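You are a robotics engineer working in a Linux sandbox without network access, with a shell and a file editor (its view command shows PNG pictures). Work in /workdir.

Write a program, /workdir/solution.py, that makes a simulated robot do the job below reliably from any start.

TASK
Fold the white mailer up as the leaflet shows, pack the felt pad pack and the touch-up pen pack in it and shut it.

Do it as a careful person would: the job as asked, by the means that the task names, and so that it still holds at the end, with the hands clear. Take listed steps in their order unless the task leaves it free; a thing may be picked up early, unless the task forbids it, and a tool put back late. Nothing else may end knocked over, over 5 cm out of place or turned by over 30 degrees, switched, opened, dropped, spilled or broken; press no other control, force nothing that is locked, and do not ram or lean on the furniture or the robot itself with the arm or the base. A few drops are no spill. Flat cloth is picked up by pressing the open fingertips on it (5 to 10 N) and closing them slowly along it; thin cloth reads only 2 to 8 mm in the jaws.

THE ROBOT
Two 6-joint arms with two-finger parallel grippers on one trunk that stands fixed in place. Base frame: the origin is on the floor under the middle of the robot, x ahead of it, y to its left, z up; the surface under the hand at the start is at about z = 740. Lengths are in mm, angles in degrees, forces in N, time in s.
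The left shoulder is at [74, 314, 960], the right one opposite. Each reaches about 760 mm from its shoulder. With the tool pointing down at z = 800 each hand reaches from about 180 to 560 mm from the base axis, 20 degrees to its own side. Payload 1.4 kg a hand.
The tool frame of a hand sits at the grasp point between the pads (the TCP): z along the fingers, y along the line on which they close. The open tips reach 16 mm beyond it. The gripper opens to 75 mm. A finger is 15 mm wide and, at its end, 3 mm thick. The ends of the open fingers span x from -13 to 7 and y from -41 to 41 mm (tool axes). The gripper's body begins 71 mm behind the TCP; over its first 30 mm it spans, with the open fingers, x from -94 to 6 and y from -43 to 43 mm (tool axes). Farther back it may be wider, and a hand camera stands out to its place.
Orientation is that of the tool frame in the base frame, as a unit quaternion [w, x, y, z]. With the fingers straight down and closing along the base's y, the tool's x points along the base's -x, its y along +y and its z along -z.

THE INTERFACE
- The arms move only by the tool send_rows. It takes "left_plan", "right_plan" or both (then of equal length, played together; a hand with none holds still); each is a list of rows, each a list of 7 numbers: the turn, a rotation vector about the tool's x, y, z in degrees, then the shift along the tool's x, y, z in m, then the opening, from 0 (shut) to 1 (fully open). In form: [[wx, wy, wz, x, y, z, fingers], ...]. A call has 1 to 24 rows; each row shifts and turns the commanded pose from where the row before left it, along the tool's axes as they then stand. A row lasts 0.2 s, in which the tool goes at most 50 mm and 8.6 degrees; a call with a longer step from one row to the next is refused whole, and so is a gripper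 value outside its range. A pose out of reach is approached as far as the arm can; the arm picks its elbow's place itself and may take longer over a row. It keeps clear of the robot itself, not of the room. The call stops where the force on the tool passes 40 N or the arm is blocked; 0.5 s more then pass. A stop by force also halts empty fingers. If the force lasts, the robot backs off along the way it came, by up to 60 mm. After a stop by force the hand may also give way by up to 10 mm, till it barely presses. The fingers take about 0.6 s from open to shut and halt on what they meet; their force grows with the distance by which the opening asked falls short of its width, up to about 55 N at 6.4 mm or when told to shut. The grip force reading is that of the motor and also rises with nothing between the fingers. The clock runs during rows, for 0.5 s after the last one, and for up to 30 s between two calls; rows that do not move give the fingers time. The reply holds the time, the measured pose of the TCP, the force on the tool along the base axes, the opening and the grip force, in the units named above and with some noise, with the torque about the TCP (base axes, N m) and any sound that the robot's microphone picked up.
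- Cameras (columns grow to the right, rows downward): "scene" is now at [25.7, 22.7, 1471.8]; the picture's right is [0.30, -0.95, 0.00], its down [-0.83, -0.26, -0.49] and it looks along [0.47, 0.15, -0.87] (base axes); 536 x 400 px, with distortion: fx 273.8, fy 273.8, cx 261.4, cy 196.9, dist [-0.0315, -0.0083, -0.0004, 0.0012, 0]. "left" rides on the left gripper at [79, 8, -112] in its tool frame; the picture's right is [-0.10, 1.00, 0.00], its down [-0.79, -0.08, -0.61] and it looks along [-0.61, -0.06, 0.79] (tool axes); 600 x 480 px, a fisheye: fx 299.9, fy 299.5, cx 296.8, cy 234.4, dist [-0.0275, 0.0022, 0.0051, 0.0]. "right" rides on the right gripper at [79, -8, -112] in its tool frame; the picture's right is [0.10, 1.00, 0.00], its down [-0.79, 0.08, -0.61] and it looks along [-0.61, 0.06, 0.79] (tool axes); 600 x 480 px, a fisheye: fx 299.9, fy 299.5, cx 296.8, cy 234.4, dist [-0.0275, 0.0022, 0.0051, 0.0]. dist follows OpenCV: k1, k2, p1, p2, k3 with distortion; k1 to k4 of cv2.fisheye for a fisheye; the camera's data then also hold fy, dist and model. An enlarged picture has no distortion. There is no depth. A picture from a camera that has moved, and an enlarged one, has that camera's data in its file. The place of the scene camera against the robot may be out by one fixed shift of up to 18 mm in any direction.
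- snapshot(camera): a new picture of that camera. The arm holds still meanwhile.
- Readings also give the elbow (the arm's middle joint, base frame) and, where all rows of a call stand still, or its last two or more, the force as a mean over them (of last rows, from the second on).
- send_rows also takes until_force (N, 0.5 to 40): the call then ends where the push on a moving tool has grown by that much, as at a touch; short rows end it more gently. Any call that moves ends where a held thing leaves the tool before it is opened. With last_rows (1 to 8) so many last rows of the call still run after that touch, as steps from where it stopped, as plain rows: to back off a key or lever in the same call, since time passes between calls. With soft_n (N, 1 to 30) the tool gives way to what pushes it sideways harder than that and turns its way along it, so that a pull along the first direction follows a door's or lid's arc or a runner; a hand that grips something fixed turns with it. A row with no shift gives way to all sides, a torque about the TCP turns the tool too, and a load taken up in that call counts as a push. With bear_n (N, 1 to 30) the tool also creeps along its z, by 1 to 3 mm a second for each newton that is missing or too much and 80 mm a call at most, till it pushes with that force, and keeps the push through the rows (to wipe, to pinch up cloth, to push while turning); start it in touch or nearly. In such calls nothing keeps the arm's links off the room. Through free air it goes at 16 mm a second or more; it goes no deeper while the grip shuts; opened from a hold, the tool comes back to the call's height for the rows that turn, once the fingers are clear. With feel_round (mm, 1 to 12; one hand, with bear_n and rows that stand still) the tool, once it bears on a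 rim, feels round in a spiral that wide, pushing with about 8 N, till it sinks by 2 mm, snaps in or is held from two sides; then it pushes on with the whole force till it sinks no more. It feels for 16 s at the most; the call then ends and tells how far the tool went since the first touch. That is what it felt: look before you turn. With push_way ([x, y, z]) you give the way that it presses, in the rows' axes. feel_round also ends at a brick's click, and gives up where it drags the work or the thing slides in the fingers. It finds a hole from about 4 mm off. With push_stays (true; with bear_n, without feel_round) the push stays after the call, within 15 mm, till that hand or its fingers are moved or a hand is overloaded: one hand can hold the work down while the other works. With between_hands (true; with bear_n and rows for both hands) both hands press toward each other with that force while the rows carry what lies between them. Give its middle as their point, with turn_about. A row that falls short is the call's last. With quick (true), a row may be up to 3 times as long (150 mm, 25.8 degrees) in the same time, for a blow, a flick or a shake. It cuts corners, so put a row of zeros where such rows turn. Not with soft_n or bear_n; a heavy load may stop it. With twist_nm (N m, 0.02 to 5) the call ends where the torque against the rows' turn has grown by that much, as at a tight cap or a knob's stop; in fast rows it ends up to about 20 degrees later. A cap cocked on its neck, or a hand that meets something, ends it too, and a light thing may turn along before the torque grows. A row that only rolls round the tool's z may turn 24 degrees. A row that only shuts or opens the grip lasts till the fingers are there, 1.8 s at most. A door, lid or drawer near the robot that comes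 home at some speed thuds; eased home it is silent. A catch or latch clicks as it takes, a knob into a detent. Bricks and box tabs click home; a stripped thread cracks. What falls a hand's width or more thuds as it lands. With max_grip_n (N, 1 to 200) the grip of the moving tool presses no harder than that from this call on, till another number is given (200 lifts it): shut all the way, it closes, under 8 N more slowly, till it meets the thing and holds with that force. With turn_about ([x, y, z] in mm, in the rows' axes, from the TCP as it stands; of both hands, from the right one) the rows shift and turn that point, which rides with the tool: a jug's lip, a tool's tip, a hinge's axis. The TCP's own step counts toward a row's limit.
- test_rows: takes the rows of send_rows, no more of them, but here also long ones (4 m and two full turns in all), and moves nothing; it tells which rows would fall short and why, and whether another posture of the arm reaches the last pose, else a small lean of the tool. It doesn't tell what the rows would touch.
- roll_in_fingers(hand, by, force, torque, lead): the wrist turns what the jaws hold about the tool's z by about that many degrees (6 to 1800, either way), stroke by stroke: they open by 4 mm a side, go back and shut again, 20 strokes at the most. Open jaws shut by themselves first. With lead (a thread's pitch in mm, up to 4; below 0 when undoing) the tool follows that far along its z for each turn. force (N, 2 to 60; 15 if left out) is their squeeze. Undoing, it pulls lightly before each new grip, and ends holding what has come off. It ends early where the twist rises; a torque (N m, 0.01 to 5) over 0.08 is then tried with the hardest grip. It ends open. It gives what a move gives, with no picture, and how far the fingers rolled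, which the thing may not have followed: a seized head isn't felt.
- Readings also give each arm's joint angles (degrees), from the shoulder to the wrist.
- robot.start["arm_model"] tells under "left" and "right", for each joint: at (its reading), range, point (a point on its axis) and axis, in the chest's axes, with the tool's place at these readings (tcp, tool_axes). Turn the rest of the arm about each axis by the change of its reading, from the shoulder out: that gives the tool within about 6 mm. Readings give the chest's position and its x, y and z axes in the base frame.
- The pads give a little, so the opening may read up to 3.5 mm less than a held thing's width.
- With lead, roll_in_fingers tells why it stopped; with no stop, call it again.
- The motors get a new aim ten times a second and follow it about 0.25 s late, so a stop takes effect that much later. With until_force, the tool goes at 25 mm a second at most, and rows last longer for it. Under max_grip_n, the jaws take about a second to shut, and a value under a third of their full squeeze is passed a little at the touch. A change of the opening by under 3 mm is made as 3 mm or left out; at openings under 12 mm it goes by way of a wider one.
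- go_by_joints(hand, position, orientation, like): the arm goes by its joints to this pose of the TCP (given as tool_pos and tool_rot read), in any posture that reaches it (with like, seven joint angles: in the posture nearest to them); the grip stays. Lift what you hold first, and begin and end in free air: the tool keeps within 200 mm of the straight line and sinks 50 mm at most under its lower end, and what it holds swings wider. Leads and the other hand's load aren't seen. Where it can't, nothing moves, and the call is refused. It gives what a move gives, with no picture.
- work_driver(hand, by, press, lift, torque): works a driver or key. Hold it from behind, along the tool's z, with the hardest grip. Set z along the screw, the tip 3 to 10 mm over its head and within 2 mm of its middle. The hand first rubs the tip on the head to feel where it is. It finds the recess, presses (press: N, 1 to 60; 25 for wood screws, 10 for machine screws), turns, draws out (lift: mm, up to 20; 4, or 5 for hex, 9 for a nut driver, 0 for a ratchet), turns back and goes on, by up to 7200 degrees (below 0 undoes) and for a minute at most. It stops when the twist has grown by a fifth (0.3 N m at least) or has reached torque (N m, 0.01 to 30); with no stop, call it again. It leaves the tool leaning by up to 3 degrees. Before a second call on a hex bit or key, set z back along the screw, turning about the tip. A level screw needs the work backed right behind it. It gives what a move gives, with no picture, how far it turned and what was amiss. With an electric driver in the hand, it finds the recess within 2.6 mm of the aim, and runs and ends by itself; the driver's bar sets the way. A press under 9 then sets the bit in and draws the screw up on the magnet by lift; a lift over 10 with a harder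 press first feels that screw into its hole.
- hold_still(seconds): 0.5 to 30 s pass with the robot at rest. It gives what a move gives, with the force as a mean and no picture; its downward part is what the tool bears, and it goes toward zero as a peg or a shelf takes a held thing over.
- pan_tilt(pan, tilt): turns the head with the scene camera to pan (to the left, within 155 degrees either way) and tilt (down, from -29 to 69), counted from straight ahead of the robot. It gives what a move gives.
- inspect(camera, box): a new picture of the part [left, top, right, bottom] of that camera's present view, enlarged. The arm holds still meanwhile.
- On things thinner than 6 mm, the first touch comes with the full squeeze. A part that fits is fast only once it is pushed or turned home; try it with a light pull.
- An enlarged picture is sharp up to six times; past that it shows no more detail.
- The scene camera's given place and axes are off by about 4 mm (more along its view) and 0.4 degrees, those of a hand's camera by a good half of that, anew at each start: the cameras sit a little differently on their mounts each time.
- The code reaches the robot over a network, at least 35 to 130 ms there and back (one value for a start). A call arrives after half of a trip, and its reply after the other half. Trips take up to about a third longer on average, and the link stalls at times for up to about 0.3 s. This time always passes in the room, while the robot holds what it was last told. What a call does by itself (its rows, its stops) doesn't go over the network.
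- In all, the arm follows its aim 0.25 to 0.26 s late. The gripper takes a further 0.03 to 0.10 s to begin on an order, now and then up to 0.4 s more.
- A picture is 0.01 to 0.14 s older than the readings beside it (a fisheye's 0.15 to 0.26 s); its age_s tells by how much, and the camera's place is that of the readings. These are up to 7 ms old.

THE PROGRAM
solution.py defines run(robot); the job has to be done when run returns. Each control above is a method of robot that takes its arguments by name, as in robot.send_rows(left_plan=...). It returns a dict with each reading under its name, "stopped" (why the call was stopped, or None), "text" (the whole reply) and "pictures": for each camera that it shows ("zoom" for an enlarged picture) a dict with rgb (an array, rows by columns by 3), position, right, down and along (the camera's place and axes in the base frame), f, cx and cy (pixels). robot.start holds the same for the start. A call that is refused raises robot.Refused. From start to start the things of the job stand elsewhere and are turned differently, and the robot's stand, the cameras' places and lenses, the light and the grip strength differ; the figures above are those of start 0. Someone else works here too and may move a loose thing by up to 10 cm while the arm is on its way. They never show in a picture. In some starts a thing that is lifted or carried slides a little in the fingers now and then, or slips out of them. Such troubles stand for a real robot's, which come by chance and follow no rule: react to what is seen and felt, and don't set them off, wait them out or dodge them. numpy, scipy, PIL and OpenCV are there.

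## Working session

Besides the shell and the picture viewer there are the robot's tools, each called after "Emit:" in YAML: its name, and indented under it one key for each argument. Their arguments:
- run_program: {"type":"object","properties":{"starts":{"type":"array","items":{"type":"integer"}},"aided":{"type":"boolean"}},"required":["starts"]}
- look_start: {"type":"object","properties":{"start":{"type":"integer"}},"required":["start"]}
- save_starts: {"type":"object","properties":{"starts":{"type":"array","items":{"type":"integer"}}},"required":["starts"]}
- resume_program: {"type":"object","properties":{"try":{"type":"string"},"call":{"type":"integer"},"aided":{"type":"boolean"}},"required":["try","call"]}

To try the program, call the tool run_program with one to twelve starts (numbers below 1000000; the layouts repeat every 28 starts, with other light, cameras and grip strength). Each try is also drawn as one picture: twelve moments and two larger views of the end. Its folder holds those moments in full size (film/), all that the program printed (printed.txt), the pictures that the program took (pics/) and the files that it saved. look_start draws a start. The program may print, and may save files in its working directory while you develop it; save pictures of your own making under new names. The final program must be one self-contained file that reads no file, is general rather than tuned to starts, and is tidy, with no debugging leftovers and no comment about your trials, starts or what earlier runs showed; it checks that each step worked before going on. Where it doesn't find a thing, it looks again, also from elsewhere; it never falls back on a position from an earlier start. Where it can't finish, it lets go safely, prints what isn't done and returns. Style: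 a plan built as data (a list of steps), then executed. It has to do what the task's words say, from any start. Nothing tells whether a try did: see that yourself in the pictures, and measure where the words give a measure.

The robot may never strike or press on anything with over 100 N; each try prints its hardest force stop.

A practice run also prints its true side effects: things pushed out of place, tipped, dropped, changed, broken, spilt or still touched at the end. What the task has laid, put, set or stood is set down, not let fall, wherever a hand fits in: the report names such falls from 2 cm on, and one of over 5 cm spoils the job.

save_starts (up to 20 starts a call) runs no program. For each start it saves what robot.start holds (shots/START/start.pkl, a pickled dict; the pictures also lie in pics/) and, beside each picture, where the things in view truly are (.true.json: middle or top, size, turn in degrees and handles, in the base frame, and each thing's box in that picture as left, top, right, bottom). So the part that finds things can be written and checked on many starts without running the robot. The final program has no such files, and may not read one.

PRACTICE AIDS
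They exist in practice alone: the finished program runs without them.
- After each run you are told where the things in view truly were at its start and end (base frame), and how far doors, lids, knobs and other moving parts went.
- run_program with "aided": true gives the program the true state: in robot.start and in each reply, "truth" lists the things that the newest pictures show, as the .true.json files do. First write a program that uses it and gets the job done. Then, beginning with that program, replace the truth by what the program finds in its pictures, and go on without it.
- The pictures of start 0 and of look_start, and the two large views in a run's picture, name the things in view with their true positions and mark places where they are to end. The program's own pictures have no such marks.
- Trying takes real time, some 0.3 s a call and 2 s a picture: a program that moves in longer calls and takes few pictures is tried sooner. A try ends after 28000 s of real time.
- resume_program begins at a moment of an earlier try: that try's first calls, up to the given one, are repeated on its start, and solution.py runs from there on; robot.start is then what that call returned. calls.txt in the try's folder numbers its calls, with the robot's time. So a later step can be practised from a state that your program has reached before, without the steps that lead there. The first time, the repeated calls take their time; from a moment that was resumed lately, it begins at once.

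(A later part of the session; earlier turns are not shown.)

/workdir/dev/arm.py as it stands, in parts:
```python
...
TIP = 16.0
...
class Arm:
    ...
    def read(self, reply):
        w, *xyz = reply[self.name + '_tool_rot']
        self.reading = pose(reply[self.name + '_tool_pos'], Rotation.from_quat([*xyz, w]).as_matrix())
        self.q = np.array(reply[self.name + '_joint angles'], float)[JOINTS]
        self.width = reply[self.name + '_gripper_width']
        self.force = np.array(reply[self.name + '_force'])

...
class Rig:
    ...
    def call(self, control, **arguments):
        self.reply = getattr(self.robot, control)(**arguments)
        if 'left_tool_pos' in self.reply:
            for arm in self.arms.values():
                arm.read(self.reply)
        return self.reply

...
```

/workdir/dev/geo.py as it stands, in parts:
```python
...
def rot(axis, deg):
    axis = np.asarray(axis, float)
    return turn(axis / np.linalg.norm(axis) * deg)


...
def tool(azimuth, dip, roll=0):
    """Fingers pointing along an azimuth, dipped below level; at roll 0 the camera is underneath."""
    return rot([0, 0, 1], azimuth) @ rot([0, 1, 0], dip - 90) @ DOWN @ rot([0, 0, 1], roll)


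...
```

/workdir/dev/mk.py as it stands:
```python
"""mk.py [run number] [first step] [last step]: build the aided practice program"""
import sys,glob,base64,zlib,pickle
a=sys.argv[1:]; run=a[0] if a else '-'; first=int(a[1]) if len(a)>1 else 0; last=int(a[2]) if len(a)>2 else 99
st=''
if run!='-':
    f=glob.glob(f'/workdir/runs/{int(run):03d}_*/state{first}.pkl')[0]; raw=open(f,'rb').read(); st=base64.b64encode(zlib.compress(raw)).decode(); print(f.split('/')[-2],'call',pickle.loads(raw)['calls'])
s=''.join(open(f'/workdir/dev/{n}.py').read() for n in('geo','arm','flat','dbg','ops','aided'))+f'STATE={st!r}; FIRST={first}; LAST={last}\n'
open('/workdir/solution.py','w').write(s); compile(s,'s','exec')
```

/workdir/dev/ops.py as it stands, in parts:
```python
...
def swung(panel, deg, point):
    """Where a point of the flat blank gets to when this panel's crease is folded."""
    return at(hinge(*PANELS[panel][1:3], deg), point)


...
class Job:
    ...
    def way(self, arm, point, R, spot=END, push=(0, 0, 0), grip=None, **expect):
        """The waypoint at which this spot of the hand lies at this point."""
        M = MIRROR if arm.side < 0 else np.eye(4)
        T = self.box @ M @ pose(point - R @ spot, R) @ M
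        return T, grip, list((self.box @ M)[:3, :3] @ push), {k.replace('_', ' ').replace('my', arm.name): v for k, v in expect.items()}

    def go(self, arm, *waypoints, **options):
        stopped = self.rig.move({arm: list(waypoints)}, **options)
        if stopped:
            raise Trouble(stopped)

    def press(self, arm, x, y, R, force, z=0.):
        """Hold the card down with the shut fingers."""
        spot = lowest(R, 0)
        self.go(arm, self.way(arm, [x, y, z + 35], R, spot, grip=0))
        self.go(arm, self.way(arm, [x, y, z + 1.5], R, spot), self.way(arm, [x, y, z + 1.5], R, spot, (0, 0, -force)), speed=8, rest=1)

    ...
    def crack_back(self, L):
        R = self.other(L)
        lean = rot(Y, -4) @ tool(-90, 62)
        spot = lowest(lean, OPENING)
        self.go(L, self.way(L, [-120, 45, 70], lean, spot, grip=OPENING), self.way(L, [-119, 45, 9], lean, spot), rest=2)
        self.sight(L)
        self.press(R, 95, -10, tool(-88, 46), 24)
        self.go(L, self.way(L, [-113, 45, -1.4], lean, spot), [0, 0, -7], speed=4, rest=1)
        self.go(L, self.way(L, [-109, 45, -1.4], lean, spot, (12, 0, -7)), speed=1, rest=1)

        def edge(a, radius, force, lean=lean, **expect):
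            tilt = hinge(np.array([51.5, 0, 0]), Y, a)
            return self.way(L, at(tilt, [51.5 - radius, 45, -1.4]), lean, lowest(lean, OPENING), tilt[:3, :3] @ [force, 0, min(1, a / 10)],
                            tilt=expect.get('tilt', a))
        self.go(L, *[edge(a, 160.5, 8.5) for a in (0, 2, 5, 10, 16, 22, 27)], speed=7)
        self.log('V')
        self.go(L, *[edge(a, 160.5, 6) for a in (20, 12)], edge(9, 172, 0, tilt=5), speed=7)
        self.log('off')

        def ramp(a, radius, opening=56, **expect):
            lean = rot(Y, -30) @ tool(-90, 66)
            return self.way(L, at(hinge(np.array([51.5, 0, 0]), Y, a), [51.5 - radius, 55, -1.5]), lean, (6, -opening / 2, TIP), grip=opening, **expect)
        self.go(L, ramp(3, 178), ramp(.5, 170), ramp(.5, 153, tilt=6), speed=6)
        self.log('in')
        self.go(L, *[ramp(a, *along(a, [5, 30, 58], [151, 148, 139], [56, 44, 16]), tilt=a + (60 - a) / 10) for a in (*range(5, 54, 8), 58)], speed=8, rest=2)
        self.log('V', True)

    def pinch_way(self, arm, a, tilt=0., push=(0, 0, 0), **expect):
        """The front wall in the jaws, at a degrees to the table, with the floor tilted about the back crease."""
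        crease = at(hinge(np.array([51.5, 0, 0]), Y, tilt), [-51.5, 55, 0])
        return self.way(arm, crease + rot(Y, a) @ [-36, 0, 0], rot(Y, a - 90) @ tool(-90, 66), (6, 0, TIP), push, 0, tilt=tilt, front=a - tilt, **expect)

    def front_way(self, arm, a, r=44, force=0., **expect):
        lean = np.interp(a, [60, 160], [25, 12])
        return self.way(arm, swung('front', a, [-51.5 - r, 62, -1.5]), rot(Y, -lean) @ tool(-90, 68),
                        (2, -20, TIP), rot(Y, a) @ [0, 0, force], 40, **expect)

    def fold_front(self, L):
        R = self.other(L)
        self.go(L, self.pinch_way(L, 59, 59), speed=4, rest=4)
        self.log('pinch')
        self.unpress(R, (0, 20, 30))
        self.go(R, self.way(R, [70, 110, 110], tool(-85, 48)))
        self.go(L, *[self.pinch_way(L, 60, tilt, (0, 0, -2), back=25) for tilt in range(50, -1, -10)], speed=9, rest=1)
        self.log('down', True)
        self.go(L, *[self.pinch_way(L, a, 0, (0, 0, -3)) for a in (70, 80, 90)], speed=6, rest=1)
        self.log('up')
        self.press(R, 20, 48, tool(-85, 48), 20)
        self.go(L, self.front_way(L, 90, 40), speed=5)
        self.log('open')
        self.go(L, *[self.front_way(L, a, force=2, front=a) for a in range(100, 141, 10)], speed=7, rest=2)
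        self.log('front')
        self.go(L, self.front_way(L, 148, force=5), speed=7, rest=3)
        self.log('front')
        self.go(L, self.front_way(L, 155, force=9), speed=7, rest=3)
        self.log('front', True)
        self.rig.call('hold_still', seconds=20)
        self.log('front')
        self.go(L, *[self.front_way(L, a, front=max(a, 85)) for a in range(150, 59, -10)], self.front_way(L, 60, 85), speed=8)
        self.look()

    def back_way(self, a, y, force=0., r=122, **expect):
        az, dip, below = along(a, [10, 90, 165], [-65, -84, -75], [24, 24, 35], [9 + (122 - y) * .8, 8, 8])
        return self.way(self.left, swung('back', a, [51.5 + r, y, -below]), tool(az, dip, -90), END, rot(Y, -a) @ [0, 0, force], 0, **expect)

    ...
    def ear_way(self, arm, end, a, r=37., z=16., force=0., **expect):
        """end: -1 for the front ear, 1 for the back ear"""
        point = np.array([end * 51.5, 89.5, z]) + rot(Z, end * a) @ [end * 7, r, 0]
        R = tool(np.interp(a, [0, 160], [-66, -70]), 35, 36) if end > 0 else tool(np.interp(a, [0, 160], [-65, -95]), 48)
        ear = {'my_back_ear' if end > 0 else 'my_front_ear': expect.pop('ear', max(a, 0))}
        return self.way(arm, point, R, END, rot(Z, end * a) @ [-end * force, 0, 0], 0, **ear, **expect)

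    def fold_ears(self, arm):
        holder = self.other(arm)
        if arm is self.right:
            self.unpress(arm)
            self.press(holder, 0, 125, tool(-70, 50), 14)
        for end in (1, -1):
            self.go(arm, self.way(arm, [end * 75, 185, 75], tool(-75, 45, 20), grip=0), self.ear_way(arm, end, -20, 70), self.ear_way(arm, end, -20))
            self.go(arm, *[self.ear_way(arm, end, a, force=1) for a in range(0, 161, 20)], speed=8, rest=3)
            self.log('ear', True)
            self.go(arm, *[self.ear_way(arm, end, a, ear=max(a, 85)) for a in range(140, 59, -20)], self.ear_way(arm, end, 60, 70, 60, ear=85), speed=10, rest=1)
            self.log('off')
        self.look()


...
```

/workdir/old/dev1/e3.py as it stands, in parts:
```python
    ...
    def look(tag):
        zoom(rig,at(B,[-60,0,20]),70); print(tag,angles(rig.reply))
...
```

Emit:
resume_program:
  try: "033_start6"
  call: 19
  aided: true

```text
start 6: the program ran to its end; ended at 45 s after 10 calls; force stops 1, the hardest at 44 N; side effects: ck box back is still touched; picture: runs/038_start6/film.png
truly, at the start (base frame, mm): white mailer middle [450.0, -18.0, 741.0], turned -83.0 degrees; felt pad pack middle [523.0, -311.0, 748.0], turned -80.0 degrees; white mailer inside top [454.0, -18.0, 743.0], turned -83.0 degrees; touch-up pen pack middle [541.0, 303.0, 748.0], turned -81.0 degrees; white mailer right front ear middle [385.0, -139.0, 741.0], turned to -0.0 degrees (shut 90.0, open 0.0); white mailer front wall middle [370.0, -28.0, 741.0], turned to 0.0 degrees (shut 90.0, open 0.0); white mailer right outer wall middle [464.0, -140.0, 741.0], turned to -0.0 degrees (shut 90.0, open 0.0); white mailer right wall top middle [468.0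, -172.0, 741.0], turned to -0.0 degrees (shut 90.0, open 0.0); white mailer right inner wall middle [472.0, -203.0, 741.0], turned to -0.0 degrees (shut 90.0, open 0.0); white mailer left front ear middle [359.0, 84.0, 741.0], turned to -0.0 degrees (shut 90.0, open 0.0); white mailer right back ear middle [542.0, -121.0, 741.0], turned to 0.0 degrees (shut 90.0, open 0.0); white mailer back wall middle [530.0, -9.0, 741.0], turned to -0.0 degrees (shut 90.0, open 0.0); white mailer left outer wall middle [436.0, 103.0, 741.0], turned to -0.0 degrees (shut 90.0, open 0.0); white mailer left wall top middle [432.0, 135.0, 741.0], turned to -0.0 degrees (shut 90.0, open 0.0); white mailer left back ear middle [516.0, 102.0, 741.0], turned to 0.0 degrees (shut 90.0, open 0.0); white mailer right lid wing middle [621.0, -102.0, 741.0], turned to 0.0 degrees (shut 90.0, open 0.0)
truly, at the end (base frame, mm): white mailer middle [452.0, -20.0, 747.0], turned -83.0 degrees; felt pad pack middle [523.0, -311.0, 748.0], turned -80.0 degrees; white mailer inside top [456.0, -20.0, 748.0], turned -83.0 degrees; touch-up pen pack middle [541.0, 303.0, 748.0], turned -81.0 degrees; white mailer back wall middle [532.0, -10.0, 742.0], turned to 5.7 degrees (shut 90.0, open 0.0); white mailer front wall middle [373.0, -30.0, 755.0], turned to 1.2 degrees (shut 90.0, open 0.0); white mailer right front ear middle [388.0, -141.0, 755.0], turned to -0.0 degrees (shut 90.0, open 0.0); white mailer lid middle [610.0, -1.0, 742.0], turned to 0.4 degrees (shut 90.0, open 0.0); white mailer left back ear middle [517.0, 101.0, 742.0], turned to 0.1 degrees (shut 90.0, open 0.0); white mailer right back ear middle [544.0, -122.0, 742.0], turned to 0.1 degrees (shut 90.0, open 0.0); white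 mailer left lid wing middle [598.0, 102.0, 742.0], turned to 0.1 degrees (shut 90.0, open 0.0); white mailer right lid wing middle [623.0, -103.0, 742.0], turned to 0.1 degrees (shut 90.0, open 0.0); white mailer right outer wall middle [467.0, -142.0, 747.0], turned to 1.1 degrees (shut 90.0, open 0.0); white mailer tuck flap middle [685.0, 8.0, 742.0], turned to -0.0 degrees (shut 90.0, open 0.0); white mailer right wall top middle [471.0, -174.0, 748.0], turned to -0.0 degrees (shut 90.0, open 0.0); white mailer left outer wall middle [438.0, 102.0, 747.0], turned to 1.1 degrees (shut 90.0, open 0.0)
truly, parts that move: white mailer right front ear turns from 90 (shut) to 0 (open) degrees: -0 at the start, -0 to -0 on the way, -0 at the end; white mailer front wall turns from 90 (shut) to 0 (open) degrees: 0 at the start, 0 to 6 on the way, 1.2 at the end; white mailer right outer wall turns from 90 (shut) to 0 (open) degrees: -0 at the start, -0 to 1.1 on the way, 1.1 at the end; white mailer right wall top turns from 90 (shut) to 0 (open) degrees: -0 at the start, -0 to -0 on the way, -0 at the end; white mailer right inner wall turns from 90 (shut) to 0 (open) degrees: -0 at the start, -0 to -0 on the way, -0 at the end; white mailer left front ear turns from 90 (shut) to 0 (open) degrees: -0 at the start, -0 to -0 on the way, -0 at the end; white mailer right back ear turns from 90 (shut) to 0 (open) degrees: 0 at the start, 0 to 0.1 on the way, 0.1 at the end; white mailer back wall turns from 90 (shut) to 0 (open) degrees: -0 at the start, -0 to 24.1 on the way, 5.7 at the end
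== 0 crack_back ['right'] call 19
  26 V: back=24 front=6 @456,-19,763 y7 t25 | l[89.8 -8.6 -3.4]F[-2.  4. 25.] r[-50.4 -45.9  76.6]F[-6. -3. -0.]
  27 off: back=6 @452,-19,747 y7 t6 | l[89.7 -8.6 -3.5]F[-2.  3. 24.] r[-79.2 -40.3  29.7]F[ 1. -0.  0.]
stopped: stopped in row 11 (right hand): the force on the tool passed its limit at 44 N (the readings are from after the stop); the commanded pose is now the measured one
TROUBLE stopped in row 11 (right hand): the force on the tool passed its limit at 44 N (the readings are from after the stop); the commanded pose is now the measured one
  29 end: back=6 @452,-20,747 y7 t6 | l[ 94.4 -15.7   4.8]F[ 1. -0.  4.] r[-95.8 -50.7  13.9]F[-5. -3. 10.]
```

```bash
cd /workdir/dev; sed -i 's/ramp(3, 178), ramp(.5, 170), ramp(.5, 153, tilt=6), speed=6/ramp(7, 176), ramp(2, 170), ramp(2.2, 154, tilt=6), speed=6/' ops.py; python3 mk.py 33 0 3
```

```text
033_start6 call 19
```

Emit:
resume_program:
  try: "033_start6"
  call: 19
  aided: true

```text
start 6: the program ran to its end; ended at 179 s after 53 calls; force stops 0; side effects: ck box right side is still touched; picture: runs/039_start6/film.png
truly, at the start (base frame, mm): white mailer middle [450.0, -18.0, 741.0], turned -83.0 degrees; felt pad pack middle [523.0, -311.0, 748.0], turned -80.0 degrees; white mailer inside top [454.0, -18.0, 743.0], turned -83.0 degrees; touch-up pen pack middle [541.0, 303.0, 748.0], turned -81.0 degrees; white mailer right front ear middle [385.0, -139.0, 741.0], turned to -0.0 degrees (shut 90.0, open 0.0); white mailer front wall middle [370.0, -28.0, 741.0], turned to 0.0 degrees (shut 90.0, open 0.0); white mailer right outer wall middle [464.0, -140.0, 741.0], turned to -0.0 degrees (shut 90.0, open 0.0); white mailer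 right wall top middle [468.0, -172.0, 741.0], turned to -0.0 degrees (shut 90.0, open 0.0); white mailer right inner wall middle [472.0, -203.0, 741.0], turned to -0.0 degrees (shut 90.0, open 0.0); white mailer left front ear middle [359.0, 84.0, 741.0], turned to -0.0 degrees (shut 90.0, open 0.0); white mailer right back ear middle [542.0, -121.0, 741.0], turned to 0.0 degrees (shut 90.0, open 0.0); white mailer back wall middle [530.0, -9.0, 741.0], turned to -0.0 degrees (shut 90.0, open 0.0); white mailer left outer wall middle [436.0, 103.0, 741.0], turned to -0.0 degrees (shut 90.0, open 0.0); white mailer left wall top middle [432.0, 135.0, 741.0], turned to -0.0 degrees (shut 90.0, open 0.0); white mailer left back ear middle [516.0, 102.0, 741.0], turned to 0.0 degrees (shut 90.0, open 0.0); white mailer right lid wing middle [621.0, -102.0, 741.0], turned to 0.0 degrees (shut 90.0, open 0.0)
truly, at the end (base frame, mm): white mailer middle [471.0, -27.0, 741.0], turned -79.0 degrees; felt pad pack middle [523.0, -311.0, 748.0], turned -80.0 degrees; white mailer inside top [475.0, -26.0, 743.0], turned -79.0 degrees; touch-up pen pack middle [541.0, 303.0, 748.0], turned -81.0 degrees; white mailer right wall top middle [501.0, -179.0, 742.0], turned to 1.4 degrees (shut 90.0, open 0.0); white mailer right outer wall middle [494.0, -148.0, 741.0], turned to -0.0 degrees (shut 90.0, open 0.0); white mailer right inner wall middle [507.0, -210.0, 742.0], turned to -0.0 degrees (shut 90.0, open 0.0); white mailer right back ear middle [549.0, -126.0, 769.0], turned to -11.6 degrees (shut 90.0, open 0.0); white mailer right front ear middle [423.0, -151.0, 761.0], turned to 0.2 degrees (shut 90.0, open 0.0); white mailer left lid wing middle [503.0, 84.0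, 850.0], turned to 8.6 degrees (shut 90.0, open 0.0); white mailer left back ear middle [506.0, 94.0, 769.0], turned to -11.6 degrees (shut 90.0, open 0.0); white mailer right lid wing middle [545.0, -118.0, 850.0], turned to 0.3 degrees (shut 90.0, open 0.0); white mailer left inner wall middle [436.0, 156.0, 742.0], turned to 0.0 degrees (shut 90.0, open 0.0); white mailer left wall top middle [442.0, 125.0, 742.0], turned to 0.0 degrees (shut 90.0, open 0.0); white mailer left outer wall middle [448.0, 93.0, 742.0], turned to 0.0 degrees (shut 90.0, open 0.0); white mailer back wall middle [523.0, -17.0, 771.0], turned to 87.3 degrees (shut 90.0, open 0.0)
truly, parts that move: white mailer right front ear turns from 90 (shut) to 0 (open) degrees: -0 at the start, -0 to 0.3 on the way, 0.2 at the end; white mailer front wall turns from 90 (shut) to 0 (open) degrees: 0 at the start, 0 to 87.1 on the way, 48.2 at the end; white mailer right outer wall turns from 90 (shut) to 0 (open) degrees: -0 at the start, -0 to 1.1 on the way, -0 at the end; white mailer right wall top turns from 90 (shut) to 0 (open) degrees: -0 at the start, -0 to 1.5 on the way, 1.4 at the end; white mailer right inner wall turns from 90 (shut) to 0 (open) degrees: -0 at the start, -0 to -0 on the way, -0 at the end; white mailer left front ear turns from 90 (shut) to 0 (open) degrees: -0 at the start, -0 to -0 on the way, -0 at the end; white mailer right back ear turns from 90 (shut) to 0 (open) degrees: 0 at the start, -25.4 to 0.1 on the way, -11.6 at the end; white mailer back wall turns from 90 (shut) to 0 (open) degrees: -0 at the start, -0 to 146.9 on the way, 87.3 at the end
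== 0 crack_back ['right'] call 19
  26 V: back=24 front=6 @456,-19,763 y7 t25 | l[89.8 -8.6 -3.4]F[-2.  4. 25.] r[-50.4 -45.9  76.6]F[-6. -3. -0.]
  27 off: back=6 @452,-19,747 y7 t6 | l[89.7 -8.6 -3.5]F[-2.  3. 24.] r[-79.2 -40.3  29.7]F[ 1. -0.  0.]
  28 in: back=6 @452,-19,747 y7 t6 | l[89.7 -8.6 -3.5]F[-2.  3. 26.] r[-78.8 -49.8  21.9]F[-2. -1.  1.]
  30 V: back=52 front=6 @471,-17,782 y7 t52 | l[89.8 -8.8 -3.4]F[-2.  4. 25.] r[-25.1 -50.9 118.5]F[-3. -1.  0.]
== 1 fold_front ['right'] call 30
  31 pinch: back=53 front=6 @472,-17,783 y7 t54 | l[89.8 -8.8 -3.4]F[-3.  3. 25.] r[-26.5 -50.3 117.9]F[ 1.  2. -0.]
  35 down: back=24 front=56 @457,-20,743 y7 t2 | l[ 70.5 110.7 109. ]F[ 2. -1. -1.] r[-67.2 -49.3  36.9]F[-0. -0.  3.]
  36 up: back=23 front=87 @457,-19,742 y7 t0 | l[ 70.5 110.7 109. ]F[ 1. -1.  1.] r[-47.3 -49.4  40. ]F[-1.  1.  3.]
  39 open: back=23 front=67 @457,-19,741 y7 t0 | l[16.5 46.9  0.6]F[-2.  3. 22.] r[-43.5 -59.   44.7]F[ 1.  2. -1.]
  40 front: back=23 front=82 @463,-21,741 y10 t0 | l[18.6 45.7  0.8]F[-0.  2. 19.] r[-18.1 -64.   29.8]F[-6. -1.  3.]
  41 front: back=23 front=82 @466,-21,741 y12 t0 | l[19.7 45.5  1. ]F[-2.  2. 20.] r[-13.1 -65.6  23. ]F[-5. -2.  1.]
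  43 front: back=23 front=83 @467,-21,741 y12 t0 | l[20.3 45.4  0.9]F[-2.  3. 20.] r[-10.1 -66.9  15.7]F[-6. -1.  2.]
  44 front: back=23 front=82 @468,-21,741 y13 t0 | l[20.4 45.4  0.9]F[-1.  2. 20.] r[ -9.7 -67.1  15.5]F[-3.  0.  1.]
  look [470.8 -21.4] front=48 back=23
== 2 fold_back [] call 49
  55 under: back=23 front=48 @471,-22,741 y14 t0 | l[167.8  97.3  10.6]F[-3.  1.  1.] r[ -8.6 -46.5   1.6]F[ 1. -0. 17.]
  57 back: back=77 front=48 lw=19 lid=6 @473,-22,741 y13 t0 | l[ 74.4 100.6 115.9]F[ 2.  1. -2.] r[ -8.3 -46.9   1.6]F[ 0. -2. 18.]
  61 again: back=32 lw=10 @473,-27,742 y10 t0 | l[179.4  68.   26.8]F[-1.  1.  2.] r[  -0.9 -143.7   -1.2]F[ 3. -2. 19.]
  63 back: back=88 lw=10 lid=6 @473,-27,743 y10 t1 | l[ 62.3  68.9 119.6]F[ 5.  0. -2.] r[  -0.9 -143.5   -1.1]F[ 2. -2. 20.]
  65 back: back=139 lbe=-5 lw=9 rbe=-6 @473,-27,741 y10 t0 | l[19.  63.6 38. ]F[1. 4. 7.] r[  -0.9 -143.5   -1.2]F[ 2. -3. 19.]
  66 back: back=142 lbe=-10 lw=9 rbe=-10 @473,-27,741 y10 t0 | l[16.7 64.6 34.6]F[3. 2. 8.] r[  -0.9 -143.5   -1.2]F[ 1. -1. 18.]
  67 back: back=147 lbe=-25 lw=9 rbe=-25 @472,-27,741 y11 t0 | l[13.7 65.3 31.5]F[2. 0. 6.] r[  -0.9 -143.3   -1.2]F[ 2. -2. 19.]
  look [471.4 -27.2] front=48 back=87 lbe=-12 lw=9 rbe=-12
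== end call 72
```

```bash
cd /workdir/dev; python3 - <<'E'
s=open('ops.py').read()
i=s.index("        self.go(L, *[self.pinch_way(L, a, 0, (0, 0, -3))"); j=s.index("    def back_way(")
s=s[:i]+'''        self.go(L, *[self.pinch_way(L, a, 0, (0, 0, -3)) for a in (70, 80, 90, 100, 106)], speed=6, rest=1)
        self.log('up')
        self.look()
        self.press(R, 22, 52, tool(-88, 46), 24)
        self.go(L, self.front_way(L, 104, 40, 2, lean=-10, opening=20), self.front_way(L, 106, 46, 3), speed=5)
        self.log('open')
        self.go(L, *[self.front_way(L, a, force=3.5, front=a) for a in range(112, 137, 8)], speed=5, rest=2)
        self.log('front')
        self.go(L, self.front_way(L, 144, force=5), self.front_way(L, 152, force=7), speed=5, rest=3)
        self.log('front', True)
        self.rig.call('hold_still', seconds=30)
        self.log('front')
        self.go(L, *[self.front_way(L, a, front=max(a, 85)) for a in range(140, 59, -10)], self.front_way(L, 60, 85), speed=8)
        self.look()

'''+s[j:]
i=s.index("    def front_way("); j=s.index("    def fold_front(")
s=s[:i]+'''    def front_way(self, arm, a, r=46, force=0., lean=None, opening=40, **expect):
        lean = np.interp(a, [60, 105], [25, 5]) if lean is None else lean
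        return self.way(arm, swung('front', a, [-51.5 - r, 55, -1.5]), rot(Y, -lean) @ tool(-90, 62),
                        (6, -opening / 2, TIP), rot(Y, a) @ [0, 0, force], opening, **expect)

'''+s[j:]
s=s.replace("rot(Y, a - 90) @ tool(-90, 66)","rot(Y, a - 90) @ tool(-90, 62)").replace("rot(Y, -30) @ tool(-90, 66)","rot(Y, -30) @ tool(-90, 62)")
s=s.replace("self.ear_way(arm, end, -20, 70), self.ear_way(arm, end, -20))","self.ear_way(arm, end, -35, 70, ear=-12), self.ear_way(arm, end, -35, ear=-12))").replace("range(0, 161, 20)","range(-20, 161, 20)")
s=s.replace("self.way(arm, [end * 75, 185, 75]","self.way(arm, [end * 85, 185, 75]")
open('ops.py','w').write(s)
E
python3 dry.py 0 4 450 -18 7;python3 dry.py 1 1 450 70 0; python3 mk.py 39 1 5
```

```text
0 crack_back ['right'] row 28
1 fold_front ['right'] row 142
   line 95 rows 165-177: Rfinger+/front:6@167 
   line 97 rows 178-187: Rfinger+/front:6@178 
   line 105 rows 219-225: Rtip+/front:-3@220 
   line 109 rows 226-248: Rtip+/front:-3@226 
2 fold_back [] row 248
   line 122 rows 283-308: Lfinger-/left wing:-3@308 
   line 124 rows 309-323: Lfinger-/left wing:-6@310 Rm5/tuck:3@322 
   line 126 rows 324-337: Ltip-/left wing:-5@329 
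   line 130 rows 366-383: Lfinger-/left wing:-11@369 
   line 132 rows 384-401: Lfinger+/left wing:-6@384 Ltip+/back:-3@399 
   line 134 rows 402-404: Ltip+/back:-3@402 Lfinger+/left wing:4@402 
   line 138 rows 405-431: Lfinger+/left wing:-6@416 
3 fold_ears ['left'] row 431
   line 154 rows 432-456: Ltip-/left back ear:-6@456 Lcarriage+/left wing:3@454 
   line 155 rows 457-479: Ltip-/left back ear:-7@458 
   line 155 rows 509-531: Ltip+/left front ear:-4@512 
   line 157 rows 532-548: Lfinger-/left front ear:4@532 
4 fold_ears ['right'] row 548
   line 154 rows 569-587: Rcam/leaflet:-29@585 Rtip+/right back ear:-6@587 Rcarriage-/right wing:3@585 
   line 155 rows 588-610: Rtip+/right back ear:-7@589 Rcam/leaflet:-6@588 
   line 155 rows 640-662: Rtip-/right front ear:-4@643 
   line 157 rows 663-679: Rfinger+/right front ear:4@663 
rows 679
1 fold_front ['right'] row 144
   line 95 rows 167-179: Rfinger+/front:6@169 
   line 97 rows 180-189: Rfinger+/front:6@184 
   line 105 rows 221-227: Rtip+/front:-3@222 
   line 109 rows 228-250: Rtip+/front:-3@228 
rows 250
039_start6 call 30
```

```bash
cd /workdir; ls; ls dev; wc -l dev/*.py solution.py
```

```text
__pycache__
dev
old
pics
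runs
shots
solution.py
start0
aided.py
arm.py
body.py
dbg.py
dry.py
flat.py
geo.py
hand.pkl
mk.py
mont.py
ops.py
scan.py
t.py
util.py
   43 dev/aided.py
  187 dev/arm.py
   99 dev/body.py
   42 dev/dbg.py
   52 dev/dry.py
   60 dev/flat.py
  196 dev/geo.py
    8 dev/mk.py
   12 dev/mont.py
  169 dev/ops.py
   44 dev/scan.py
   17 dev/t.py
   27 dev/util.py
  698 solution.py
 1654 total
```

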